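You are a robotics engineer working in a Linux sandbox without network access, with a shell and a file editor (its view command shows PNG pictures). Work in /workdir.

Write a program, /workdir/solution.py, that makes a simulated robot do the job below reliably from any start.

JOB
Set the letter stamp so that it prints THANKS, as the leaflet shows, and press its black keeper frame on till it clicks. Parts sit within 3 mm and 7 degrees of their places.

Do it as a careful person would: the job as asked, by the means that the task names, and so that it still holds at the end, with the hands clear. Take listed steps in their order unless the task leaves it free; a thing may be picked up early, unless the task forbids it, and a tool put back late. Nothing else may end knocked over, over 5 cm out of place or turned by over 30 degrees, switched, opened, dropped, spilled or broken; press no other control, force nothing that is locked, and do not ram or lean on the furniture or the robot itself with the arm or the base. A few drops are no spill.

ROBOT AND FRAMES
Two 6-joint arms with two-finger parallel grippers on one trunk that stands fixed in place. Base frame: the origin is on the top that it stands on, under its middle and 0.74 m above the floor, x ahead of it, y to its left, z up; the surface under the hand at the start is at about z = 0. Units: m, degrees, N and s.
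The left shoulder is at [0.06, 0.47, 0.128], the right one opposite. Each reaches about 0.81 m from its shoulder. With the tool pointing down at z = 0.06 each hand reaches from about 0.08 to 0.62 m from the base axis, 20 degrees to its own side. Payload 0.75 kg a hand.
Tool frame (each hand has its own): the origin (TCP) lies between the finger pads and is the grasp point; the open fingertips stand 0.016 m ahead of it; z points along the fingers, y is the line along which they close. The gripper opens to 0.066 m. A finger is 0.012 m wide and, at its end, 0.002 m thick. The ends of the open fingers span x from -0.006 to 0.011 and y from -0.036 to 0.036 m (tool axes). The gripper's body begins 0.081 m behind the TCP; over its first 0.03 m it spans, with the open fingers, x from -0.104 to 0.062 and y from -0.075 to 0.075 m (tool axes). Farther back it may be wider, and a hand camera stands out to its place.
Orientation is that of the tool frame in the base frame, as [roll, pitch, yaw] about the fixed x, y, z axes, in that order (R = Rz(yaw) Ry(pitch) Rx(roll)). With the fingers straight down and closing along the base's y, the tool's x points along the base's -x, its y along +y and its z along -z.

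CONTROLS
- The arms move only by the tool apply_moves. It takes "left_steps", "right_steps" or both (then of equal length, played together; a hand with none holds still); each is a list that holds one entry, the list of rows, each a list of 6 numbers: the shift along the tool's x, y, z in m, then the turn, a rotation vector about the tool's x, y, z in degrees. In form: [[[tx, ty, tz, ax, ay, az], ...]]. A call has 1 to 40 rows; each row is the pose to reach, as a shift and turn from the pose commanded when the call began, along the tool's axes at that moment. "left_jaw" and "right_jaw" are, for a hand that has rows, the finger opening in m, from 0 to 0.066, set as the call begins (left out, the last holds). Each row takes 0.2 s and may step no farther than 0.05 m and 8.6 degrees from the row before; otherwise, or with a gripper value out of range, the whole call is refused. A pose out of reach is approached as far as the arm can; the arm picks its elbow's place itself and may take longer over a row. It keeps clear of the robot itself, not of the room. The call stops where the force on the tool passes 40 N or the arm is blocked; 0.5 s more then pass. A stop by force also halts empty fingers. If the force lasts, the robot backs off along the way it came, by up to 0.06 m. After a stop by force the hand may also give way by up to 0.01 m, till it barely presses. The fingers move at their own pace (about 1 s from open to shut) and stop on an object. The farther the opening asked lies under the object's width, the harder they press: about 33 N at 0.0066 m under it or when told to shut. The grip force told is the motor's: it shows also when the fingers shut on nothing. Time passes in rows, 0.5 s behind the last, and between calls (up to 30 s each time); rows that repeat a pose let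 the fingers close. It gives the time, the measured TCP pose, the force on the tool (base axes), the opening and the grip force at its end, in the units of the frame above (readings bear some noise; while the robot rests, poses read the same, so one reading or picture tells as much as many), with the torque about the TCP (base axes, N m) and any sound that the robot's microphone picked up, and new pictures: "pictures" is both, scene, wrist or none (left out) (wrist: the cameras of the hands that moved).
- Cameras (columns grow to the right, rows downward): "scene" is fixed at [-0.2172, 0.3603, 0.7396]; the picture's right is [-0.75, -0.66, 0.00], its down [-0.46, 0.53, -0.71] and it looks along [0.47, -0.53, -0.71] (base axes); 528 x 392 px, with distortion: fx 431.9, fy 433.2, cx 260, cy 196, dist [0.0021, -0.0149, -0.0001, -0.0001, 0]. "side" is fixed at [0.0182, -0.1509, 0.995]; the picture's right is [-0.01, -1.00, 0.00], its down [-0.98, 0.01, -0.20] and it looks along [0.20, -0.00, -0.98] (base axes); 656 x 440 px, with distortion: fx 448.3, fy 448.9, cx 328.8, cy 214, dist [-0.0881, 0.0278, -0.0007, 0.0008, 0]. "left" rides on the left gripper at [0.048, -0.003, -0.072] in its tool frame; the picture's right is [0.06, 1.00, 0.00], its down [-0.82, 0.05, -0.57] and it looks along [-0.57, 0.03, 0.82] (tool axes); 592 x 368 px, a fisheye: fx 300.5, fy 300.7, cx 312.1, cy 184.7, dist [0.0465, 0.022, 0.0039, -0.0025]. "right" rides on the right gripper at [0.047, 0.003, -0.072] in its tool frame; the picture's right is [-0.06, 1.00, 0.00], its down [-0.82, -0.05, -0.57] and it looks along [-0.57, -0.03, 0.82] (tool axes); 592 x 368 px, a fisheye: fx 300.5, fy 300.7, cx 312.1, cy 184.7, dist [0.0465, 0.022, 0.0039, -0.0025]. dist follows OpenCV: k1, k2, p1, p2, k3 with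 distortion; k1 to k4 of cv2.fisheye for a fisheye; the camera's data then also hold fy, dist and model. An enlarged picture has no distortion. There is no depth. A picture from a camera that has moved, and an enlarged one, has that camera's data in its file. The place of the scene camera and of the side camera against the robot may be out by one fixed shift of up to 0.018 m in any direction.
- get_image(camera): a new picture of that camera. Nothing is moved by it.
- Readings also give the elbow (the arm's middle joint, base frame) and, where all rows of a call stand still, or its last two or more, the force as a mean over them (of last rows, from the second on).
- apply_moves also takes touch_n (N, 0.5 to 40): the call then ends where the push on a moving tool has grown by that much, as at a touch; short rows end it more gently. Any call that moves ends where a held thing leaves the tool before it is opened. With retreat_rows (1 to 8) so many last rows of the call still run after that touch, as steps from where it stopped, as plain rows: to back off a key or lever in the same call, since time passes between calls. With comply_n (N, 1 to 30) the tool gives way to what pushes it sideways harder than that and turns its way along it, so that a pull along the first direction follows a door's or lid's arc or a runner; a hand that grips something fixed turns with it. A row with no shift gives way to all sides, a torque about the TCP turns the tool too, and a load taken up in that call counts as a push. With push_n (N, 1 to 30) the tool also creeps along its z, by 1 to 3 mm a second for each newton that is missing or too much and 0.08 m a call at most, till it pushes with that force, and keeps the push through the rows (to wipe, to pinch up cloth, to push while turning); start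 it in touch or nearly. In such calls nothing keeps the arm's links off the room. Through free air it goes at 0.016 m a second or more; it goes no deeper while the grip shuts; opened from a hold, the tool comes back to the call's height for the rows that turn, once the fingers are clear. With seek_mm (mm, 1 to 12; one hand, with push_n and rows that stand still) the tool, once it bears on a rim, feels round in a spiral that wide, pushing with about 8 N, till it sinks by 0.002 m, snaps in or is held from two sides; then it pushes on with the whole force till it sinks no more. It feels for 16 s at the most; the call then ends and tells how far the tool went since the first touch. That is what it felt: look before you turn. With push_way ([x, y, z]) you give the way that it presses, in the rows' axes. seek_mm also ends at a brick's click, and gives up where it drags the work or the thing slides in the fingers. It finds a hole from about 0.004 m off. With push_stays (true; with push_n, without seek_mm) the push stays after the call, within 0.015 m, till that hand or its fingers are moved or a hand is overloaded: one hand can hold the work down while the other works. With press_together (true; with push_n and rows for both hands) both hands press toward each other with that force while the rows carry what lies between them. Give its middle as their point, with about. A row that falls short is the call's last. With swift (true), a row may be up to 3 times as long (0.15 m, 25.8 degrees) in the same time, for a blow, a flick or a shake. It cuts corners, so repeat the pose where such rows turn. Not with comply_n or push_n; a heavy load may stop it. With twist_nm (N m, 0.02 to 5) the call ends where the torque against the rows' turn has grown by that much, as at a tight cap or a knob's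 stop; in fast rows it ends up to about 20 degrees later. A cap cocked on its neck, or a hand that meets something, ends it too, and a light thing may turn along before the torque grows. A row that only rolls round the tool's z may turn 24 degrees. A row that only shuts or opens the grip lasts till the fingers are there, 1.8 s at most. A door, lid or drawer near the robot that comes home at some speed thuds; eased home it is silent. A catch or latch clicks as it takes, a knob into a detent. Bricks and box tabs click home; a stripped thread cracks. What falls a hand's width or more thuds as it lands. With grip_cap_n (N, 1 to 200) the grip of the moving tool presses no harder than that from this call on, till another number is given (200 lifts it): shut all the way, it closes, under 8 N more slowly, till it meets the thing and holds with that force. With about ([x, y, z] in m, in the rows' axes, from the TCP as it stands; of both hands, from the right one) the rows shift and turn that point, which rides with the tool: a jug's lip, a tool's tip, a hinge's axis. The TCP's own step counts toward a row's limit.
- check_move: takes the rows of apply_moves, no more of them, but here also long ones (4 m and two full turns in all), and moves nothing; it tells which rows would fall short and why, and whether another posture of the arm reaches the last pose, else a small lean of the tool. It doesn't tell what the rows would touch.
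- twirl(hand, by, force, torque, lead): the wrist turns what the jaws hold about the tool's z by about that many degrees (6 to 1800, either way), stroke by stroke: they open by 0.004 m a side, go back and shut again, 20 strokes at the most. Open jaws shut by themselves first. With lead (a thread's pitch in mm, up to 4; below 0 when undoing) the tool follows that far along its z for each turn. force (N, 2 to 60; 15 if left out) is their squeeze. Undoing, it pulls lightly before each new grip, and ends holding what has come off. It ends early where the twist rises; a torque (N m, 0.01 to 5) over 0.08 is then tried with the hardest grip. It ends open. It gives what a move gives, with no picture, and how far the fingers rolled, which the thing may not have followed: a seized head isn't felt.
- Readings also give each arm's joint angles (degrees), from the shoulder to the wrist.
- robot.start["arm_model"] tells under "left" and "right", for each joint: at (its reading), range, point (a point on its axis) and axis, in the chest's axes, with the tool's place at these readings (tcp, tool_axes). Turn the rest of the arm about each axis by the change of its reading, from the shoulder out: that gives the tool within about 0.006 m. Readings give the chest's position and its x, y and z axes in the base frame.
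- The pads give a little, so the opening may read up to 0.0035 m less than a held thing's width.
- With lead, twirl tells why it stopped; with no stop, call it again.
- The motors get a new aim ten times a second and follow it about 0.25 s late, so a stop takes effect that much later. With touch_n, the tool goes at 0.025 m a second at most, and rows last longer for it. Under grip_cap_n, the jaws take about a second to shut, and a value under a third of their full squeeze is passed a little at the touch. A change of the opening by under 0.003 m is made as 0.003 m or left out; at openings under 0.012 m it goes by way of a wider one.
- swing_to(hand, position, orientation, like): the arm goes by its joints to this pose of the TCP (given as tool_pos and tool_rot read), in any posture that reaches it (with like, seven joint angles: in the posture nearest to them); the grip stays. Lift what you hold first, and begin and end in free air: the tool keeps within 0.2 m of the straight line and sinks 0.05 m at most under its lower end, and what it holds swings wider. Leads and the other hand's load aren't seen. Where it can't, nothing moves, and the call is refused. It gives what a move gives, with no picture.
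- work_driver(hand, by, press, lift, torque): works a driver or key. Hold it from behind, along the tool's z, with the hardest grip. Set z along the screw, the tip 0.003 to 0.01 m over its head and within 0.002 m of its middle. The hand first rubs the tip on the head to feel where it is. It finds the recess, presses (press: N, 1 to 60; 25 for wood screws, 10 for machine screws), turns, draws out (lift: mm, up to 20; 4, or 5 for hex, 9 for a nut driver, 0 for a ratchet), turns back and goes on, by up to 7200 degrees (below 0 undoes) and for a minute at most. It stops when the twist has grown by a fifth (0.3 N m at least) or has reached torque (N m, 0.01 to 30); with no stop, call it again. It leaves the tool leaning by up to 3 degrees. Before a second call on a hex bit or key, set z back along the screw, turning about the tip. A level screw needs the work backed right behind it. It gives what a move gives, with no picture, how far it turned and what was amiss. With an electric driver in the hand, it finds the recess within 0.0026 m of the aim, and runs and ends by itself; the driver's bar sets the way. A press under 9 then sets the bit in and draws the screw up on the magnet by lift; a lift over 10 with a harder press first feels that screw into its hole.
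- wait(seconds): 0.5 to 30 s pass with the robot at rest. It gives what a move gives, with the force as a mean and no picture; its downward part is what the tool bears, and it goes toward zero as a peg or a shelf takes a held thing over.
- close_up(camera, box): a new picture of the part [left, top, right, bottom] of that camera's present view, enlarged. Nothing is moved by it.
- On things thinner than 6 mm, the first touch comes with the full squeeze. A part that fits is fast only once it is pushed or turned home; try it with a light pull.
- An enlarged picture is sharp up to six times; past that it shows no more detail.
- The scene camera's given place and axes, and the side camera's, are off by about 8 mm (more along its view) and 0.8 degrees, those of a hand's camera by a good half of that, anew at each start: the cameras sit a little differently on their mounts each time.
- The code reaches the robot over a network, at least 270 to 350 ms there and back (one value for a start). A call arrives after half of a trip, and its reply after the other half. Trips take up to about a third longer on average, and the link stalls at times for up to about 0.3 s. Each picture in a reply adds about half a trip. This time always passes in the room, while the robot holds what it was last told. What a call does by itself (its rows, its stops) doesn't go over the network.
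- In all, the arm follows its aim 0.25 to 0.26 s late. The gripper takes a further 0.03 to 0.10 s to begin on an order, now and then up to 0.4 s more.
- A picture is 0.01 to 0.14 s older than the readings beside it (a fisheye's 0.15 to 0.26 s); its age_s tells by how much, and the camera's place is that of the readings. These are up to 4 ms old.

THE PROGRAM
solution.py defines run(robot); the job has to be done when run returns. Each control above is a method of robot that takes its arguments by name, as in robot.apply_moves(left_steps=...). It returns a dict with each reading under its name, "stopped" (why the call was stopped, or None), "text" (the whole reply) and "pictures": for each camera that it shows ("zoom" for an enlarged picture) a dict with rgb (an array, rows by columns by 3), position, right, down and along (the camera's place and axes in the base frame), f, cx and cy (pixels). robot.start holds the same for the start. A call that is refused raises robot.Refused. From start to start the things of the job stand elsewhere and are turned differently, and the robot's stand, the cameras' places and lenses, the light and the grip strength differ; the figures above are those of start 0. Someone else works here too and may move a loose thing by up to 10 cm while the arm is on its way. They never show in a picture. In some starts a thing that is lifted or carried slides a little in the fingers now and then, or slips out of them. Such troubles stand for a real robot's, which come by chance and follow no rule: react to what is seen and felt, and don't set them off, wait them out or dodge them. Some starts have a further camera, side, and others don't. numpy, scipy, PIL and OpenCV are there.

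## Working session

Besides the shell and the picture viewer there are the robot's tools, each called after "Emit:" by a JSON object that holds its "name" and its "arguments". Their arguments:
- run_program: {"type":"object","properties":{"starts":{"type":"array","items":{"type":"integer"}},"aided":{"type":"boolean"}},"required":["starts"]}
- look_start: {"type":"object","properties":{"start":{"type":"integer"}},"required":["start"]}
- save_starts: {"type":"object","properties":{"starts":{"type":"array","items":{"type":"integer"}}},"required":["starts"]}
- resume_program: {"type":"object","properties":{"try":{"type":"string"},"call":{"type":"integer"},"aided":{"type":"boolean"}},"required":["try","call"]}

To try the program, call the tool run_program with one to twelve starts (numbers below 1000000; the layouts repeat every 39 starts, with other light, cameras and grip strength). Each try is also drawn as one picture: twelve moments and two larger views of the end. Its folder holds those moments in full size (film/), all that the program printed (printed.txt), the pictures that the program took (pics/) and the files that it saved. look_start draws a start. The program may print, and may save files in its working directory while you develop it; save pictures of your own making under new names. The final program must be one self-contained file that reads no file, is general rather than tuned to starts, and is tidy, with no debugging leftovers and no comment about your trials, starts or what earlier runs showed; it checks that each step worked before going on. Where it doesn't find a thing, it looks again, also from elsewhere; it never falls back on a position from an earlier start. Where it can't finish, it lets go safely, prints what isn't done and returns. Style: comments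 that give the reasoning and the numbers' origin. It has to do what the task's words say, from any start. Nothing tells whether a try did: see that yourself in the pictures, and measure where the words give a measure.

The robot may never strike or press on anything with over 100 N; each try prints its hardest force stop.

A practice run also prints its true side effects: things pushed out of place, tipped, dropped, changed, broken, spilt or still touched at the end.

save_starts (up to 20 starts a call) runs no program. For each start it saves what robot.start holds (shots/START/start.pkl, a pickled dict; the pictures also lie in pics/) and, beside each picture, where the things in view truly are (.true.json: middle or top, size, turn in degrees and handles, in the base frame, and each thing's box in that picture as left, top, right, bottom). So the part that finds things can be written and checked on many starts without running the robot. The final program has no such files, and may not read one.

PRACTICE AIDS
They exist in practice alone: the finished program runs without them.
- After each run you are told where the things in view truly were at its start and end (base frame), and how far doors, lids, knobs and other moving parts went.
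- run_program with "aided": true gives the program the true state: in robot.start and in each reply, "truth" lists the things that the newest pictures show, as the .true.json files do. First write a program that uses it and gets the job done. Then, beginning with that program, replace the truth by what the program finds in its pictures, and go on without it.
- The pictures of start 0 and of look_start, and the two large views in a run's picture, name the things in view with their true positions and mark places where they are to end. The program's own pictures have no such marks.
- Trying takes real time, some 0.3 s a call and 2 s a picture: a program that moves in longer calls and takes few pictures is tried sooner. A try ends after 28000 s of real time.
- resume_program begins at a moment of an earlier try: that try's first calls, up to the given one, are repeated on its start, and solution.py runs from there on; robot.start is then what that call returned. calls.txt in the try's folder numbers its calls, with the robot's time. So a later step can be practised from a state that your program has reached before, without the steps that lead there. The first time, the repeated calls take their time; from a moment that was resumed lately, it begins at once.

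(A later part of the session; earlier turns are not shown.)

```bash
cd /workdir && cat src/70_job.py
```

```text
# ---------------------------------------------------------------- the job

class Unfinished(Exception):
    """The job can't be carried on."""


# Hand poses (x, y, lean in degrees) for the survey. The fingers leave a strip 0.11 m wide of each
# picture clear, so the strips lie 0.08 m apart; the hands lean to see the middle, which is far from both.
SURVEY = {"left": [(0.29, 0.07, -14), (0.21, 0.10, -3), (0.32, 0.15, 6), (0.22, 0.20, 15), (0.30, 0.29, 15)],
          "right": [(0.29, -0.35, 15), (0.23, -0.27, 15), (0.32, -0.19, 15), (0.21, -0.13, 10), (0.32, -0.09, -2), (0.22, -0.05, -12)]}
WIDE_OPEN = 0.066

# How a thing goes in: its heights over the seat when just clear and when 4.5 mm past where it could catch, how far
# out from its middle it must fit, and how near it is lined up there. A block's chamfer takes up 1.8 mm; the
# keeper's windows clear each block by 1 mm, less the block's own 0.3 mm of play.
Entry = namedtuple("Entry", "clear entered arm play")
ENTRY = dict.fromkeys(WORD, Entry(12 * MM, 4.5 * MM, 14 * MM, 1.1 * MM))
ENTRY["keeper"] = Entry(21.5 * MM, 14.5 * MM, 55 * MM, 0.65 * MM)


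def looking_down(hand, x, y, lean=0.0, z=0.25):
    return pose(x, y, z, -np.sign(SHOULDER[hand][1]) * 90 * DEG, lean * DEG) @ DOWN


def strip_of(T):
    """The y of the clear strip that a hand camera sees from the tool pose T."""
    camera = T @ CAMERA["right"]
    ray = camera[:3, :3] @ [0, -0.4, 1]
    return camera[1, 3] - ray[1] / ray[2] * camera[2, 3]


PARKING = {"left": looking_down("left", 0.30, 0.38), "right": looking_down("right", 0.32, -0.38)}


def levelled(T, z):
    return pose(T[0, 3], T[1, 3], z, yaw_of(T))


def nearest(poses, T):
    return min(poses, key=lambda other: norm(to_twist(inverse(T) @ other) * [10, 10, 10, 1, 1, 1]))


class Job:
    def __init__(self, robot):
        self.robot, self.belief = robot, Belief()
        self.arms = {hand: Arm(robot, self.belief, hand) for hand in HANDS}
        self.clutter = np.zeros(TABLE.grid.shape[:2], np.float32)
        self.to_do = ["survey", *WORD, "keeper", "click"]

    def obstacles(self, *without):
        return Obstacles(self.belief, self.clutter, without)

    # ---- finding things

    def survey(self):
        views = []
        for hand in ("left", "right"):
            arm = self.arms[hand]
            for place in SURVEY[hand]:
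                arm.travel([looking_down(hand, *place)], WIDE_OPEN)
                views.append(arm.look())
            if hand == "left":
                arm.travel([PARKING[hand]])
        self.read_survey(views)
        for name in [*WORD, "keeper", "mount"]:
            if name not in self.belief.things:
                self.search(name)
                self.clutter = survey_clutter(self.belief, views)      # it had been taken for clutter

    def read_survey(self, views):
        belief = self.belief
        for _ in range(2):      # the second time round, the arms' errors are known from the start
            belief.start_over()
            for view in views:
                belief.moved(view.hand, view.joints, view.width)
                belief.observe(view, view.hand)
                self.note_letters(view)
        for name in ("mount", "keeper"):
            self.note_bar(views, name)
        for arm in self.arms.values():
            arm.read(arm.reply)
        self.clutter = survey_clutter(belief, views)

    def note_letters(self, view, wanted=None):
        """Follow up the loose blocks in a view; gives their letters. One that is far from its place has been moved."""
        belief, noted = self.belief, []
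        for likeness, letter, seen in find_letters(belief, view):
            T = belief.camera(view) @ seen
            if letter in noted or belief.carrier(letter) or self.clutter[TABLE.index(T[:3, 3])] > TALL_CLUTTER:
                continue
            known = letter in belief.things
            if known and letter in SAME_UPSIDE_DOWN and T[:3, 0] @ belief.pose(letter)[:3, 0] < 0:
                seen = seen @ pose(yaw=np.pi)
            if not known or belief.bearing(view, letter, seen).surprise > TOO_SURPRISING:
                taken = any(norm(belief.pose(other)[:2, 3] - T[:2, 3]) < 0.015 for other in belief.things if other != letter)
                if likeness < (SURE if taken else MAYBE if letter == wanted else SURE if known else LIKELY):
                    continue
                if known:debug("moved", letter, T[:2, 3].round(3), "%.2f" % likeness)
                self.found(letter, belief.camera(view) @ seen, spread_of(60, 0.1, 0.1, 10))
            belief.absorb(view, letter, belief.bearing(view, letter, seen))
            noted.append(letter)
        return noted

    def note_bar(self, views, name):
        """Look for the mount or the keeper in some views; gives whether it is there."""
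        belief, T = self.belief, find_bar(self.belief, views, name)
        if T is None:
            return False
        if name in belief.things:
            T = nearest([T, T @ pose(yaw=np.pi)], belief.pose(name))
        self.found(name, T, spread_of(6, 0.3, 0.1, 2) if name == "mount" else spread_of(6, 6, 3, 2))
        if not any([belief.observe(view, name, least=0.45) for view in views]):
            return False
        T = belief.pose(name)
        for bottom in (0, KEEPER_REST):      # its height shows poorly from above, but there are few that it can lie at
            if name == "keeper" and abs(T[2, 3] - bottom) < 6 * MM and lean_of(T) < 4 * DEG:
                self.found(name, levelled(T, bottom), spread_of(4, 0.3, 0.1, 1))
                for view in views:
                    belief.observe(view, name)
        debug("bar", name, T[:3, 3].round(4), "%.1f" % (lean_of(T) / DEG), quiet=abs(T[2, 3] - KEEPER_REST * (name == "keeper")) < 3 * MM)
        return True

    def found(self, name, T, spread):
        self.belief.place(name, T, spread)
        self.clutter[(grown(heights_of(self.belief, [name]), 0.03) > 0) & (self.clutter <= LOW_CLUTTER)] = 0

    def search(self, name):
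        """Look for a thing from the survey's places, those near where it was first, then from others between them."""
        was = self.belief.pose(name)[:3, 3] if name in self.belief.things else np.zeros(3)
        views = []
        for shift in ((0, 0, 0), (0.03, 0.04, -0.03)):
            places = [(hand, pose(*np.multiply(shift, [1, -np.sign(place[1]), 1])) @ looking_down(hand, *place))
                      for hand in HANDS for place in SURVEY[hand]]
            for hand, T in sorted(places, key=lambda p: (p[0] != ("left" if was[1] > 0.05 else "right"), abs(strip_of(p[1]) - was[1]))):
                arm = self.call_up(hand)
                self.travel(arm, T, None if arm.held else WIDE_OPEN)
                views.append(arm.look())
                if name in self.note_letters(views[-1], name) or name in ("mount", "keeper") and self.note_bar(views, name):
                    return
        raise Unfinished(f"{name} can't be found")

    def look_round(self, name):
        """See from all sides how much room there truly is round a thing, as the survey errs on the safe side."""
        place, clutter = self.belief.pose(name)[:3, 3], self.clutter
        arm = self.call_up("left" if place[1] > 0 else "right")
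        for angle in np.arange(6) * 60 * DEG:
            T = looking_down(arm.hand, place[0] + 0.07 * np.cos(angle), 0)
            T[1, 3] += place[1] + 0.05 * np.sin(angle) - strip_of(T)
            if self.obstacles().strain(arm.hand, T, WIDE_OPEN) < np.inf:
                self.travel(arm, T, None if arm.held else WIDE_OPEN)
                view = arm.look()
                self.note_letters(view)
                clutter = carved(clutter, self.belief, view)
        self.clutter = np.minimum(self.clutter, grown(clutter, 0.008))

    def see_mount(self, view):
        """Fit the mount in a view. It is light, so a touch may have shifted it by some millimetres."""
        if not self.belief.observe(view, "mount", least=0.5):
            self.belief.loosen("mount", spread_of(3, 0, 0, 2))
            if not self.belief.observe(view, "mount"):
                raise Lost("mount")

    def locate(self, arm, name):
        """Fit a thing that should lie under the hand."""
        belief, view = self.belief, arm.look()
        before = belief.pose(name)
        self.note_letters(view)
        if norm(belief.pose(name)[:2, 3] - before[:2, 3]) > 0.015:
            raise Setback(f"{name} has been moved")
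        if not belief.observe(view, name) or name in WORD and not shows_letter(view, belief.seen_from(view, name), name):
            raise Lost(name)

    # ---- carrying things

    def travel(self, arm, goal, jaw=None):
        carried = [hand_points(max(round(arm.width, 3), jaw or 0))]
        for name in arm.held:
            carried += [apply(inverse(arm.pose) @ self.belief.pose(name), corners) for corners in SHAPES[name].corners]
        corners = self.obstacles().route(arm.hand, arm.pose, goal, np.vstack(carried))
        if corners is None:
            raise Setback("no clear way")
        arm.travel(corners, jaw)

    def call_up(self, hand):
        """The arm of that hand, with the other one out of its way."""
        for other in self.arms.values():
            if other.hand != hand and norm(other.pose[:3, 3] - PARKING[other.hand][:3, 3]) > 0.05:
                self.travel(other, PARKING[other.hand])
        return self.arms[hand]

    def pick_up(self, arm, name, grasp):
        belief = self.belief
        self.travel(arm, at_height(belief.pose(name) @ grasp.pose, TRAVEL_HEIGHT), grasp.width + SPARE)
        self.locate(arm, name)
        goal = belief.pose(name) @ grasp.pose
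        arm.settle(goal, goal[2, 3] + 0.025, 1.3 * MM)
        if arm.pose[2, 3] > goal[2, 3] + 5 * MM:
            raise Setback(f"the fingers came down on something over {name}")
        arm.grip(0)
        if not -4 * MM < arm.width - grasp.width < 2 * MM:
            closed = arm.width
            arm.grip(grasp.width + SPARE)
            raise Setback(f"the fingers closed to {closed / MM:.0f} mm on {name}")
        # Closing, the fingers draw the thing to their middle and square it.
        in_hand = inverse(grasp.pose)
        in_hand[[0, 2], 3] = (inverse(arm.pose) @ belief.pose(name))[[0, 2], 3]
        belief.place(name, arm.pose @ in_hand, spread_of(1.5, 1.5, 2.5, 1.5), arm.hand)
        arm.grasp = grasp
        arm.rise(0.02)

    def check_hold(self, arm, name):
        """Find how a thing sits in the fingers; gives the hand's view."""
        belief, view = self.belief, arm.look()
        if arm.width < arm.grasp.width - 4 * MM:
            raise Lost(name)
        closer = arm.look_closer(view, name)
        belief.loosen(name, spread_of(0.3, 0.3, 0.7, 0.3))
        before, fit = belief.pose(name), belief.fit(closer, name)
        debug("hold", "%.2f %.0f" % (fit.share, fit.surprise), quiet=fit.share > .7 and fit.surprise < 15)
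        if fit.share < 0.8:
            # A wide search always finds somewhat more edges; after a true slide it finds many more.
            slack = spread_of(3, 4, 8, 2)
            wide = belief.fit(closer, name, slack)
            debug("wide", "%.2f %.0f" % (wide.share, wide.surprise), quiet=True)
            if wide.share > fit.share + 0.12:
                belief.loosen(name, slack)
                fit = wide
        if fit.share < 0.55:
            raise Askew(name)
        belief.absorb(closer, name, fit)
        slide = to_twist(inverse(before) @ belief.pose(name))
        debug("slide", (slide / [MM, MM, MM, DEG, DEG, DEG]).round(1), quiet=norm(slide[:3]) < 2 * MM and norm(slide[3:]) < 2 * DEG)
        if norm(slide[:2]) > 4 * MM or norm(slide[3:]) > 4 * DEG:      # enough to call for another posture
            raise Setback(f"{name} has slid in the fingers")
        return view

    def hold_on(self, arm, name):
        """The tool's pose in the frame of the thing that it holds."""
        return inverse(self.belief.pose(name)) @ arm.pose

    def tool_for(self, arm, name, target):
        return target @ self.hold_on(arm, name)

    def set_down(self, arm, name, stop):
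        self.travel(arm, at_height(self.tool_for(arm, name, stop), TRAVEL_HEIGHT))
        self.note_letters(self.check_hold(arm, name))
        if not lies_free(self.obstacles(name), name, stop):
            raise Setback(f"something lies where {name} was to be set down")
        self.let_go(arm, name, stop)

    def let_go(self, arm, name, stop):
        goal = raised(self.tool_for(arm, name, stop), overhang(self.hold_on(arm, name)))
        arm.settle(raised(goal, 4 * MM), goal[2, 3] + 0.035, 3 * MM)
        arm.rise(goal[2, 3] - arm.pose[2, 3] - 0.5 * MM)
        arm.grip(arm.grasp.width + SPARE)
        self.belief.place(name, levelled(self.belief.pose(name), 0), spread_of(4, 0.1, 0.1, 4))
        arm.rise(0.03)

    # ---- putting the stamp together

    def offset(self, name, seat):
        """The twist from a seat (mount's frame) to the thing that belongs there."""
        return to_twist(inverse(self.belief.pose("mount") @ seat) @ self.belief.pose(name))

    def line_up(self, arm, name, seat):
        """Bring a held thing right over its seat, seeing both in one picture."""
        belief, entry = self.belief, ENTRY[name]

        def goal():
            return self.tool_for(arm, name, raised(belief.pose("mount") @ seat, entry.clear))

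        over = at_height(goal(), TRAVEL_HEIGHT)
        if name == "keeper":      # from straight above, it hides the mount
            beside = [pose(*belief.pose("mount")[:3, 1] * side) @ over for side in (-0.055, 0.055)]
            over = min(beside, key=lambda T: self.obstacles().strain(arm.hand, T, arm.grasp.width))
        self.travel(arm, over)
        self.see_mount(self.check_hold(arm, name))
        for _ in range(4):
            ends = apply(inverse(arm.pose) @ belief.pose(name), [(-entry.arm, 0, 0), (entry.arm, 0, 0)])
            arm.settle(goal(), goal()[2, 3] + 0.025, 0.7 * entry.play, ends)
            self.see_mount(self.check_hold(arm, name))
            debug("miss %.1f" % (arm.miss(goal(), ends) / MM), (self.offset(name, seat) / [MM, MM, MM, DEG, DEG, DEG]).round(1), quiet=True)
            if arm.miss(goal(), ends) < entry.play:
                return

    def enter(self, arm, name, seat):
        """Lower a thing that is lined up past where it could catch; gives whether it went in."""
        entered = ENTRY[name].entered
        arm.rise(entered - self.offset(name, seat)[2], step=0.003)
        debug("entered", (self.offset(name, seat) / [MM, MM, MM, DEG, DEG, DEG]).round(1), quiet=True)
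        if self.offset(name, seat)[2] > entered + 2 * MM:
            arm.press(3, 6)      # more than the joints' friction, too little to harm
            caught = self.offset(name, seat)[2] > entered + 2 * MM
            debug("nudged", (self.offset(name, seat) / [MM, MM, MM, DEG, DEG, DEG]).round(1))
            arm.press(0)
            if caught:
                return False
        if name == "keeper":      # caught at one end, it tips in the fingers while the hand goes on down
            self.check_hold(arm, name)
            debug("seen", (self.offset(name, seat) / [MM, MM, MM, DEG, DEG, DEG]).round(1), quiet=True)
            return self.offset(name, seat)[2] + ENTRY[name].arm * abs(self.offset(name, seat)[4]) < entered + 3 * MM
        return True

    def seat(self, arm, name, seat):
        self.line_up(arm, name, seat)
        self.belief.loosen("mount", spread_of(1.5, 0, 0, 1))      # it is light, and what goes in may drag it
        if not self.enter(arm, name, seat):
            arm.rise(0.02)
            raise Setback(f"{name} did not go in")
        arm.rise(overhang(self.hold_on(arm, name)) - ENTRY[name].entered, step=0.003)
        debug("down", (self.offset(name, seat) / [MM, MM, MM, DEG, DEG, DEG]).round(1), quiet=True)
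        arm.grip(arm.grasp.width + SPARE)
        self.belief.place(name, self.belief.pose("mount") @ seat, spread_of(0.5, 3, 3, 1), "mount")
        arm.rise(0.03)

    def check_seated(self, arm, name):
        """Look whether a thing that was let go on the mount sits in its place; if not, it counts as loose."""
        belief, view = self.belief, arm.look()
        self.see_mount(view)
        seat = nearest(seats_of(np.eye(4), name), inverse(belief.pose("mount")) @ belief.pose(name))
        closer = arm.look_closer(view, name)
        seen = belief.observe(closer, name)
        off = self.offset(name, seat)
        debug("after", seen, (off / [MM, MM, MM, DEG, DEG, DEG]).round(1), quiet=seen and abs(off[2]) < 2 * MM)
        # Caught on a pocket's rim, a block stands 9 mm high or leans by 20 degrees and more.
        if seen and off[2] < 4 * MM and norm(off[3:]) < 6 * DEG:
            return belief.place(name, belief.pose("mount") @ seat, spread_of(0.2, 0.2, 0.2, 0.2), "mount")
        belief.place(name, raised(belief.pose("mount") @ seat, 5 * MM), spread_of(3, 6, 10, 5))
        if not belief.observe(closer, name):
            raise Lost(name)
        raise Setback(f"{name} does not sit right")

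    def next_leg(self, name):
        belief, obstacles, hand = self.belief, self.obstacles(name), self.belief.carrier(name)
        if hand is None:
            grasps = strained(obstacles, belief.pose(name), GRASPS[name])
        else:
            grasps = [self.arms[hand].grasp._replace(cost=0, pose=self.hold_on(self.arms[hand], name))]
        leg = plan_carry(obstacles, name, grasps, seats_of(belief.pose("mount"), name))
        return best_leg(obstacles, grasps, free_stops(obstacles, name)) if hand and leg is NO_WAY else leg

    def fit(self, name):
        """Carry a thing to its seat, from wherever it is by now."""
        belief, arm = self.belief, None
        while belief.carrier(name) != "mount":
            leg = self.next_leg(name)
            for end in (name, "mount"):
                if leg is NO_WAY:
                    self.look_round(end)
                    leg = self.next_leg(name)
            if leg is NO_WAY:
                raise Unfinished(f"there is no way to bring {name} to its place")
            debug(name, leg.grasp.hand, "%.1f" % leg.cost, "" if leg.target[2, 3] > 5 * MM else leg.target[:2, 3], quiet=leg.cost < 2)
            seat, arm = inverse(belief.pose("mount")) @ leg.target, self.call_up(leg.grasp.hand)
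            if not arm.held:
                self.pick_up(arm, name, leg.grasp)
            if leg.target[2, 3] > 5 * MM:
                self.seat(arm, name, seat)
            else:
                self.set_down(arm, name, leg.target)
        self.check_seated(arm or self.hover_over(name), name)

    def hover_over(self, name):
        """An arm, brought to where it has a good view of a thing."""
        T = self.belief.pose(name)
        grasps = strained(self.obstacles(name), raised(T, 0.03), GRASPS[name])
        if not grasps:
            raise Unfinished(f"{name} is out of reach")
        arm = self.call_up(grasps[0].hand)
        self.travel(arm, raised(T @ grasps[0].pose, 0.03), grasps[0].width + SPARE)
        return arm

    def choose_direction(self):
        """The mount is the same from both ends, so the word begins at the end that is easier on the arms."""
        def cost(mount):
            return sum(min(20, plan_carry(obstacles, name, grasps, seats_of(mount, name)).cost) for name, obstacles, grasps in letters)
        letters = [(name, self.obstacles(name), strained(self.obstacles(name), self.belief.pose(name), GRASPS[name])) for name in WORD]
        mount = self.belief.pose("mount")
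        self.found("mount", min([mount, mount @ pose(yaw=np.pi)], key=cost), spread_of(3, 0.3, 0.1, 1))

    def clicked(self):
        return any(word in arm.heard for arm in self.arms.values() for word in ("snap", "click"))

    def click(self):
        """Press on the keeper, a little harder each time, till it is heard to snap."""
        belief = self.belief
        for presses in PRESSES:
            for press in [] if self.clicked() else strained(self.obstacles(), belief.pose("mount"), presses)[:1]:
                arm = self.call_up(press.hand)
                self.travel(arm, raised(belief.pose("mount") @ press.pose, 0.03), press.width + SPARE)
                self.see_mount(arm.look())
                goal = belief.pose("mount") @ press.pose
                arm.settle(goal, goal[2, 3] + 0.025, 1.3 * MM)
                arm.rise(goal[2, 3] - arm.pose[2, 3] - 5 * MM, step=0.003)
                force = 5
                # Push fits take up to 30 N; the reading includes friction, and the robot stops at 40 N.
                while arm.press(force - 2, force) < 33 and force < 50 and not self.clicked():
                    debug("press", force, arm.reply[arm.hand + "_ft_force"], "%.1f" % ((arm.pose[2, 3] - goal[2, 3]) / MM), quiet=True)
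                    force += 4
                debug("pressed", press.hand, press.pose[0, 3].round(3), force, arm.reply[arm.hand + "_ft_force"])
                arm.press(*np.linspace(force, 0, 4))
                arm.rise(0.04)
        if not self.clicked():
            raise Unfinished("the keeper would not click")

    # ---- the whole

    def recover(self, why):
        belief = self.belief
        for arm in self.arms.values():
            for name in arm.held:
                arm.grip(0)
                if arm.width < arm.grasp.width - 4 * MM:
                    belief.place(name, levelled(belief.pose(name), 0), spread_of(30, 0.1, 0.1, 30))
                    why = Lost(name)
                elif isinstance(why, Askew):
                    self.put_away(arm, name)
        if isinstance(why, Lost):
            self.search(why.name)

    def put_away(self, arm, name):
        """Set a held thing down on any free spot."""
        obstacles, grasp = self.obstacles(name), arm.grasp._replace(pose=self.hold_on(arm, name))
        leg = best_leg(obstacles, [grasp], free_stops(obstacles, name))
        if leg is NO_WAY:
            raise Unfinished(f"there is nowhere to set {name} down")
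        self.travel(arm, at_height(leg.target @ grasp.pose, TRAVEL_HEIGHT))
        self.let_go(arm, name, leg.target)

    def do(self, step):
        if step == "survey":
            self.survey()
            self.choose_direction()
        elif step == "click":
            self.click()
        else:
            self.fit(step)

    def work(self):
        why, setbacks = None, 0
        while self.to_do:
            try:
                if why:
                    self.recover(why)
                self.do(self.to_do[0])
                self.to_do.pop(0)
                why, setbacks = None, 0
            except Setback as setback:
                print(f"{self.to_do[0]}: {setback}")
                why, setbacks = setback, setbacks + 1
                if setbacks > 12:
                    raise Unfinished(f"{self.to_do[0]} went wrong too often")

    def finish(self):
        for arm in self.arms.values():
            with suppress(Setback, Unfinished):
                for name in arm.held:
                    self.put_away(arm, name)
            with suppress(Setback):
                self.travel(arm, PARKING[arm.hand])


def run(robot):
    job = Job(robot)
    try:
        job.work()
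        print("The stamp is set and its keeper has clicked.")
    except Unfinished as why:
        print(f"Stopped, as {why}. Not done: {', '.join(job.to_do)}.")
    job.finish()
```

```bash
cd /workdir && cat src/10_geom.py src/20_shapes.py src/30_sight.py
```

```text
from collections import namedtuple
from contextlib import suppress
from functools import lru_cache

import cv2
import numpy as np
from scipy.spatial import ConvexHull
from scipy.spatial.transform import Rotation

MM = 1e-3
DEG = np.pi / 180
HANDS = ("right", "left")


# ---------------------------------------------------------------- poses (4 x 4)

def pose(x=0.0, y=0.0, z=0.0, yaw=0.0, pitch=0.0, roll=0.0):
    """A shift, then Rz(yaw) Ry(pitch) Rx(roll); metres and radians."""
    cy, sy, cp, sp, cr, sr = np.cos(yaw), np.sin(yaw), np.cos(pitch), np.sin(pitch), np.cos(roll), np.sin(roll)
    return np.array([[cy * cp, cy * sp * sr - sy * cr, cy * sp * cr + sy * sr, x],
                     [sy * cp, sy * sp * sr + cy * cr, sy * sp * cr - cy * sr, y],
                     [-sp, cp * sr, cp * cr, z],
                     [0.0, 0.0, 0.0, 1.0]])


def inverse(T):
    out = np.eye(4)
    out[:3, :3] = T[:3, :3].T
    out[:3, 3] = -T[:3, :3].T @ T[:3, 3]
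    return out


def apply(T, points):
    return np.asarray(points) @ T[:3, :3].T + T[:3, 3]


def from_twist(v):
    """The pose with shift v[:3] and rotation vector v[3:]."""
    T = np.eye(4)
    T[:3, :3] = cv2.Rodrigues(np.array(v[3:], float))[0]
    T[:3, 3] = v[:3]
    return T


def to_twist(T):
    return np.r_[T[:3, 3], Rotation.from_matrix(T[:3, :3]).as_rotvec()]


def raised(T, dz):
    return pose(z=dz) @ T


def at_height(T, z):
    return raised(T, z - T[2, 3])


def yaw_of(T):
    return np.arctan2(T[1, 0], T[0, 0])


def lean_of(T):
    """Angle between the pose's z axis and the vertical, either way up."""
    return np.arccos(min(1.0, abs(T[2, 2])))


def norm(v):
    return np.linalg.norm(v, axis=-1)


DOWN = pose(pitch=np.pi)      # fingers down, the hand camera looking along +x


# ---------------------------------------------------------------- the arms

# Link lengths and ranges as robot.start["arm_model"] gives them. Joints are counted
# here in one sense for both arms: base, shoulder, elbow, forearm roll, wrist, hand roll.
SHOULDER = {"left": np.array([0.06, 0.47, 0.128]), "right": np.array([0.06, -0.47, 0.128])}
UPPER_ARM, ELBOW_OFFSET, FOREARM, HAND = 0.3, 0.0596, 0.3, 0.2
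# The ranges less a margin for the friction lead. The elbow also stays clear of the
# stretched arm (11 degrees), where a millimetre of reach takes degrees of bend.
JOINT_MIN = np.array([-170, -100, 27, -80, 15, -171]) * DEG
JOINT_MAX = np.array([170, 66, 170, 80, 122, 171]) * DEG


def tool_pose(hand, q):
    upper = pose(*SHOULDER[hand], q[0], q[1])
    fore = upper @ pose(ELBOW_OFFSET, 0, UPPER_ARM, 0, q[2])
    return fore @ pose(0, 0, FOREARM, q[3], q[4]) @ pose(0, 0, HAND, q[5])


def joints_for(hand, T, least_bend=0.0):
    """Elbow-up joints for a tool pose; the arm is stretched toward one out of reach."""
    wrist = T[:3, 3] - HAND * T[:3, 2] - SHOULDER[hand]
    link, kink = np.hypot(UPPER_ARM, ELBOW_OFFSET), np.arctan2(ELBOW_OFFSET, UPPER_ARM)
    bend = np.arccos(np.clip((wrist @ wrist - link ** 2 - FOREARM ** 2) / (2 * link * FOREARM), -1, np.cos(least_bend)))
    base = np.arctan2(wrist[1], wrist[0])
    shoulder = (np.arctan2(np.hypot(wrist[0], wrist[1]), wrist[2]) - kink
                - np.arctan2(FOREARM * np.sin(bend), link + FOREARM * np.cos(bend)))
    M = pose(yaw=base, pitch=shoulder + bend + kink)[:3, :3].T @ T[:3, :3]
    return np.array([base, shoulder, bend + kink, np.arctan2(M[1, 2], M[0, 2]),
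                     np.arccos(np.clip(M[2, 2], -1, 1)), np.arctan2(M[2, 1], -M[2, 0])])


def path_between(hand, start, goal, step=0.025, turn=5 * DEG):
    """Tool poses from start to goal. The tool goes on an arc round the shoulder (a straight
    line over short ways) and turns as the joints do, so the hand roll never passes its end."""
    q0, q1 = joints_for(hand, start), joints_for(hand, goal)
    ends = np.array([start[:3, 3], goal[:3, 3]]) - SHOULDER[hand]
    polar = np.c_[np.arctan2(ends[:, 1], ends[:, 0]), norm(ends[:, :2]), ends[:, 2]]
    change = polar[1] - polar[0]
    length = norm(change * [polar[:, 1].max(), 1, 1])
    dq = q1 - q0
    swing = abs(dq[0] - dq[5]) + abs(dq[3]) + abs(dq[1] + dq[2] + dq[4])
    count = int(np.ceil(max(length / step, swing / turn, abs(dq[5]) / (1.5 * turn), 1)))
    poses = []
    for share in np.arange(1, count + 1) / count:
        angle, radius, height = polar[0] + share * change
        T = tool_pose(hand, q0 + share * dq)
        T[:3, 3] = SHOULDER[hand] + [radius * np.cos(angle), radius * np.sin(angle), height]
        poses.append(T)
    return poses


# ---------------------------------------------------------------- shapes (given in millimetres)

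FAR, NEAR = 1, -1


class Shape:
    """A thing in its own frame: points along its edges, and convex solids that hide what is behind."""

    def __init__(self):
        self.edges = np.zeros((0, 11))      # point, way along, way outward, contrast, side
        self.solids = []                    # the planes of each
        self.corners = []                   # and its corners

    def line(self, start, end, outward, contrast=0, gap=3.0, side=0):
        """contrast is 1 where the thing is brighter than what lies outward, -1 if darker, 0 if either.
        Some edges show only on the side that is FAR from the camera or NEAR it."""
        start, way = np.array(start, float), np.subtract(end, start)
        count = max(2, int(round(norm(way) / gap)))
        points = (start + (np.arange(count)[:, None] + 0.5) / count * way) * MM
        rest = np.r_[way / norm(way), np.divide(outward, norm(outward)), contrast, side]
        self.edges = np.vstack([self.edges, np.c_[points, np.tile(rest, (count, 1))]])

    def rim(self, x, length, width, z, corner=0.5, hole=False, **kind):
        """A level rectangle round (x, 0), without its rounded corners."""
        a, b, out = length / 2, width / 2, -1 if hole else 1
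        for s in (-1, 1):
            self.line((x - a + corner, s * b, z), (x + a - corner, s * b, z), (0, s * out, 0), **kind)
            self.line((x + s * a, corner - b, z), (x + s * a, b - corner, z), (s * out, 0, 0), **kind)

    def solid(self, corners):
        corners = np.array(corners) * MM
        planes = np.unique(ConvexHull(corners).equations.round(7), axis=0)
        self.solids.append(planes + [0, 0, 0, 0.05 * MM])      # a hair smaller, so its own edges show
        self.corners.append(corners)

    def box(self, x, y, length, width, bottom, top):
        self.solid([(x + a * length / 2, y + b * width / 2, z) for a in (-1, 1) for b in (-1, 1) for z in (bottom, top)])


# All sizes were measured in enlarged pictures. A block's letter has its top toward +y.
PLATE_TOP, BLOCK_TOP = 28.4 * MM, 30 * MM
MOUNT_TOP, POCKET_DEPTH = 25 * MM, 9 * MM
KEEPER_REST = 12 * MM         # the top of the cradle that it lies on at first
POCKETS = np.array([55, 33, 11, -11, -33, -55])

# The letters as seen from above, that is mirrored: strokes 2.4 mm wide within 10.8 x 14 mm.
STROKES = {
    "T": [[(-5, 5.8), (5, 5.8)], [(0, 6), (0, -7)]],
    "H": [[(-4, 7), (-4, -7)], [(4, 7), (4, -7)], [(-4, 0), (4, 0)]],
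    "A": [[(-4.2, -7), (0, 7), (4.2, -7)], [(-2.8, -2.8), (2.8, -2.8)]],
    "N": [[(-4.1, 7), (-4.1, -7), (4.1, 7), (4.1, -7)]],
    "K": [[(4, 7), (4, -7)], [(3, -0.5), (-4.2, 7)], [(1, 1.3), (-4.1, -7)]],
    "S": [[(-3.3, 4), (-1.9, 5.3), (0.2, 5.8), (2.4, 5.2), (3.9, 3), (3.2, 1.2), (1.7, 0.3), (-1.7, -0.3),
           (-3.2, -1.2), (-3.9, -3), (-2.4, -5.2), (-0.2, -5.8), (1.9, -5.3), (3.3, -4)]],
    "E": [[(-4.5, 5.8), (4, 5.8), (4, -5.8), (-4.5, -5.8)], [(4, 0), (-3, 0)]],
    "Y": [[(-4.1, 7), (0, -0.5), (4.1, 7)], [(0, 0), (0, -7)]],
}
WORD = "THANKS"               # in the leaflet's order; the first goes into the first of POCKETS
SAME_UPSIDE_DOWN = "HNS"


def ink(letter, stroke=2.4):
    """A letter drawn at ten pixels a millimetre round the middle of a square of 25 mm."""
    image = np.zeros((250, 250), np.uint8)
    cv2.polylines(image, [np.rint(np.array(s) * 10 + 125).astype(np.int32) for s in STROKES[letter]], False, 1, round(stroke * 10))
    return np.pad(image[55:196, 71:180], ((55, 54), (71, 70)))


def add_face(shape, letter, x=0.0, z=0.0):
    """The white plate of a block that stands at (x, 0, z), and the dark letter raised on it."""
    shape.rim(x, 14, 18, z + 28.2, gap=1.5)
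    shape.box(x, 0, 15, 19, z, z + 27.6)
    shape.box(x, 0, 14, 18, z + 27.6, z + 28.2)
    for contour in cv2.findContours(ink(letter), cv2.RETR_LIST, cv2.CHAIN_APPROX_NONE)[0]:
        corners = cv2.approxPolyDP(contour, 2, True)[:, 0] / 10 - (12.5 - x, 12.5)
        for start, end in zip(corners, np.roll(corners, -1, 0)):
            if norm(end - start) > 2.6:
                outward = (start[1] - end[1], end[0] - start[0], 0)
                for height, side in ((30, FAR), (28.4, NEAR)):
                    shape.line((*start, z + height), (*end, z + height), outward, contrast=-1, gap=2, side=side)


def block_shape(letter):
    shape = Shape()
    add_face(shape, letter)
    shape.rim(0, 18, 22, 9, gap=2, side=FAR)
    shape.rim(0, 18, 22, 2.6, gap=2)
    for a in (-1, 1):
        for b in (-1, 1):
            shape.line((9 * a, 11 * b, 3), (9 * a, 11 * b, 8.6), (a, b, 0), gap=2)
    shape.box(0, 0, 18, 22, 2.6, 9)
    return shape


@lru_cache(maxsize=None)
def mount_shape(letters=""):
    """The mount with some letters set. Their faces are all that shows of it through the keeper's windows."""
    shape = Shape()
    for letter in letters:
        add_face(shape, letter, POCKETS[WORD.index(letter)], (MOUNT_TOP - POCKET_DEPTH) / MM)
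    shape.rim(0, 166, 42, 25, contrast=1, corner=6, gap=4)
    shape.rim(0, 166, 42, 0, corner=6, gap=8)
    for x in POCKETS:
        shape.rim(x, 18.6, 22.6, 25, contrast=1, hole=True)
    shape.box(0, 0, 166, 42, 0, 25)
    return shape


def keeper_shape():
    shape = Shape()
    for z in (0, 6):
        shape.rim(0, 166, 42, z, corner=6, gap=5, side=FAR * (z > 0))
        for x in POCKETS:
            shape.rim(x, 17, 21, z, hole=True, gap=4, side=FAR * (z > 0))
    for s in (-1, 1):
        shape.box(0, s * 15.75, 166, 10.5, 0, 6)
        shape.box(s * 73.25, 0, 19.5, 42, 0, 6)
    for x in POCKETS[1:] + 11:
        shape.box(x, 0, 5, 42, 0, 6)
    return shape


SHAPES = {"mount": mount_shape(), "keeper": keeper_shape(), **{letter: block_shape(letter) for letter in STROKES}}


@lru_cache(maxsize=None)
def fingers_shape(opening):
    """Both fingers in the tool's frame at an opening in millimetres, as the hand cameras show them."""
    shape = Shape()
    for s in (-1, 1):
        def at(x, y, z):
            return np.array([x, s * (opening / 2 + y), z])
        back, front = at(9.4, 2.2, 15.5), at(-0.3, 0, 15.5)
        shape.line(back, at(16.9, 17.5, -21), (1, 0.5 * s, 0.5), contrast=-1)
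        shape.line(front, at(-19.8, 5.4, -39), (-1, -s, 0), contrast=-1, gap=4)
        shape.line(at(6.5, 0, 15.5), at(0.7, 0, 15.5), (0, -s, 0.5), contrast=-1, gap=1)
        shape.solid([at(x, y, 15.4) for x in (-0.2, 9.3) for y in (0.1, 2.1)]
                    + [at(x, y, -60) for x, y in ((-27, 7.6), (-27, 33), (24, 7.6), (24, 33))])
        shape.solid([at(x, y, z) for x, z in ((0, -30), (15, -31), (24, -41), (36, -70), (-27, -70)) for y in (5, 35)])
    return shape


def camera_in_tool(hand):
    """A hand camera's nominal pose in its tool's frame."""
    s = 1 if hand == "right" else -1
    along = np.array([-0.574, -0.0345 * s, 0.818])
    down = np.cross(along, [-0.06 * s, 0.998, 0])
    axes = np.array([np.cross(down, along), down, along])
    T = pose(47.5 * MM, 2.5 * s * MM, -71.5 * MM)
    T[:3, :3] = (axes / norm(axes)[:, None]).T
    return T


CAMERA = {hand: camera_in_tool(hand) for hand in HANDS}


# ---------------------------------------------------------------- fitting a shape to a picture

class View:
    """A picture of a hand camera. Plain pictures are fisheye and enlarged ones pinhole;
    both have the camera's own axes: x right, y down, z along."""

    def __init__(self, hand, picture, joints, width, held=()):
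        self.hand, self.lens, self.joints, self.width, self.held = hand, picture, joints, width, list(held)
        self.rgb = picture["rgb"].astype(np.float32)
        self.smooth = cv2.GaussianBlur(self.rgb, (0, 0), 0.8)

    def project(self, points):
        lens, depth = self.lens, np.maximum(points[..., 2], 1e-4)
        scale = 1 / depth
        if lens.get("model") == "fisheye":
            off = np.maximum(norm(points[..., :2]), 1e-9)
            angle = np.arctan2(off, depth)
            scale = angle * np.polyval(np.r_[lens["dist"][::-1], 1], angle ** 2) / off
        return points[..., :2] * scale[..., None] * [lens["f"], lens.get("fy", lens["f"])] + [lens["cx"], lens["cy"]]

    def contains(self, pixels, margin=1):
        return ((pixels > margin) & (pixels < np.array(self.rgb.shape[1::-1]) - 1 - margin)).all(-1)

    def sample(self, image, pixels):
        return cv2.remap(image, pixels.astype(np.float32), None, cv2.INTER_LINEAR, borderMode=cv2.BORDER_REPLICATE)


def hidden(points, scene):
    """Which points (camera frame) lie behind a solid of the scene, a list of (shape, pose)."""
    out = np.zeros(len(points), bool)
    for shape, T in scene:
        eye = inverse(T)[:3, 3]
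        rays = points @ T[:3, :3]
        for planes in shape.solids:
            rate = planes[:, :3] @ rays.T
            share = -(planes[:, :3] @ eye + planes[:, 3])[:, None] / np.where(rate == 0, 1e-12, rate)
            enters = np.where(rate < 0, share, 0).max(0)
            leaves = np.where(rate < 0, 1, share).min(0)
            out |= enters < np.minimum(leaves, 1)
    return out


class Outline:
    """The edges of a shape that show in a view when it has the pose T in the camera's frame."""

    def __init__(self, view, shape, T, scene):
        points, along, outward = (shape.edges[:, k:k + 3] for k in (0, 3, 6))
        here = apply(T, points)
        pixels = view.project(here)
        shown = view.contains(pixels, 4) & ~hidden(here, [(shape, T)])
        shown &= shape.edges[:, 10] * ((inverse(T)[:3, 3] - points) * outward).sum(1) <= 0
        for way in (-1, 1):      # an edge right beside another thing's outline would be mistaken for it
            shown &= ~hidden(apply(T, points + way * 0.8 * MM * (outward + along)), scene)
        points, along, outward, here = points[shown], along[shown], outward[shown], here[shown]
        self.view, self.pixels, self.contrast = view, pixels[shown], shape.edges[shown, 9]
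        # How a point's picture moves as the point moves along the shape's axes.
        flow = np.stack([view.project(here + 1e-5 * axis) - self.pixels for axis in T[:3, :3].T], -1) / 1e-5
        self.along = np.einsum("nij,nj->ni", flow, along)
        self.along /= norm(self.along)[:, None] + 1e-9
        self.across = self.along[:, ::-1] * [1, -1]
        gain = np.einsum("ni,nij->nj", self.across, flow)
        side = np.where((gain * outward).sum(1) < 0, -1, 1)[:, None]
        self.across, gain = self.across * side, gain * side
        self.slope = np.c_[gain, np.cross(points, gain)]      # pixels outward for a twist of the shape
        self.scale = view.lens["f"] / norm(T[:3, 3])          # pixels a metre

    def strengths(self, reach):
        """Colour change a pixel across each edge, every half pixel from -reach to reach."""
        steps = np.arange(-2 * reach - 1, 2 * reach + 2)[None, :, None] / 2
        line = self.pixels[:, None] + steps * self.across[:, None]
        colours = np.mean([self.view.sample(self.view.smooth, line + k * self.along[:, None]) for k in (-2, 0, 2)], 0)
        change = colours[:, 2:] - colours[:, :-2]
        return norm(change) * (self.contrast[:, None] * change.sum(2) <= 0)

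    def offsets(self, reach):
        """How far outward the picture's edge lies from each predicted one; nan where there is none."""
        strength = self.strengths(reach)
        steps = np.arange(-2 * reach, 2 * reach + 1) / 2
        peak = np.zeros_like(strength)
        peak[:, 1:-1] = (strength[:, 1:-1] >= np.maximum(strength[:, :-2], strength[:, 2:])) * strength[:, 1:-1]
        best = np.clip((np.sqrt(peak) * np.exp(-0.5 * (steps / reach) ** 2)).argmax(1), 1, len(steps) - 2)
        rows = np.arange(len(best))
        before, top, after = (strength[rows, best + k] for k in (-1, 0, 1))
        found = peak[rows, best] > FAINTEST_EDGE
        return np.where(found, steps[best] + 0.25 * (before - after) / np.minimum(before - 2 * top + after, -1e-6), np.nan)


FAINTEST_EDGE = 2.5      # grey levels a pixel; the grain reaches about 2 after smoothing


def best_guess(outline, spread):
    """The likeliest twist, given its covariance spread and how strong the edges are that it lays the outline on.
    The best of many draws are each refined by ever closer draws round them."""
    root = np.linalg.cholesky(spread + 1e-12 * np.eye(6))
    draws, slope = np.random.default_rng(0).standard_normal((5000, 6)), outline.slope @ root
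    reach = int(np.clip(3.5 * norm(slope).max(), 3, 90))
    strength = np.sqrt(np.minimum(outline.strengths(reach), 30))

    def merit(tried, blur):
        table = cv2.GaussianBlur(strength, (0, 0), sigmaX=blur + 0.5, sigmaY=0.01)
        columns = np.clip(np.rint(2 * (tried @ slope.T + reach)).astype(int), 0, 4 * reach)
        return table[np.arange(len(table)), columns].sum(-1) / 3 - (tried ** 2).sum(-1) / 2

    best = 1.3 * draws[np.argsort(-merit(1.3 * draws, reach / 8))[:12]]
    for size, blur in ((0.4, reach / 16), (0.2, reach / 32), (0.08, 0), (0.03, 0)):
        tried = best[:, None] + size * draws[:300]
        best = tried[np.arange(len(best)), merit(tried, blur).argmax(1)]
    return root @ best[merit(best, 0).argmax()]


# share: how many of the edges agree; surprise: the chi-square of the pose against what was expected
Fit = namedtuple("Fit", "pose information pull surprise share")
NO_FIT = Fit(None, None, None, np.inf, 0.0)
TOO_SURPRISING = 40      # for 6 degrees of freedom


def align(view, shape, expected, spread, scene):
    """Lay a shape's edges on the picture's. Its pose in the camera's frame is expected with the covariance spread."""
    outline = Outline(view, shape, expected, scene)
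    if len(outline.pixels) < 12:
        return NO_FIT
    T = expected @ from_twist(best_guess(outline, spread))
    prior = np.linalg.inv(spread + 1e-12 * np.eye(6))
    for millimetres in (1.2, 0.7, 0.4):
        outline = Outline(view, shape, T, scene)
        if len(outline.pixels) < 12:
            return NO_FIT
        offsets = outline.offsets(int(np.ceil(1.5 + millimetres * MM * outline.scale)))
        found = np.isfinite(offsets)
        slope, offsets = outline.slope[found], offsets[found]
        noise = np.hypot(0.4, 0.15 * MM * outline.scale)
        away, step = to_twist(inverse(expected) @ T), np.zeros(6)
        for lenience in (3, 2, 1, 1):
            # Neighbouring points share their errors, so each counts for a third.
            weights = 1 / (3 * noise ** 2 + 3 * ((offsets - slope @ step) / lenience) ** 2)
            information = slope.T @ (slope * weights[:, None])
            step = np.linalg.solve(information + prior, slope.T @ (weights * offsets) - prior @ away)
        T = T @ from_twist(step)
    away = to_twist(inverse(expected) @ T)
    surprise, share = away @ prior @ away, (abs(offsets - slope @ step) < 2 * noise).sum() / len(found)
    return Fit(T, information, prior @ away, surprise, share) if surprise < TOO_SURPRISING else NO_FIT


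def spread_of(shift, height, tilt, turn):
    """Covariance of a twist from its standard deviations, in millimetres and degrees."""
    return np.diag(np.array([shift * MM, shift * MM, height * MM, tilt * DEG, tilt * DEG, turn * DEG]) ** 2)
```

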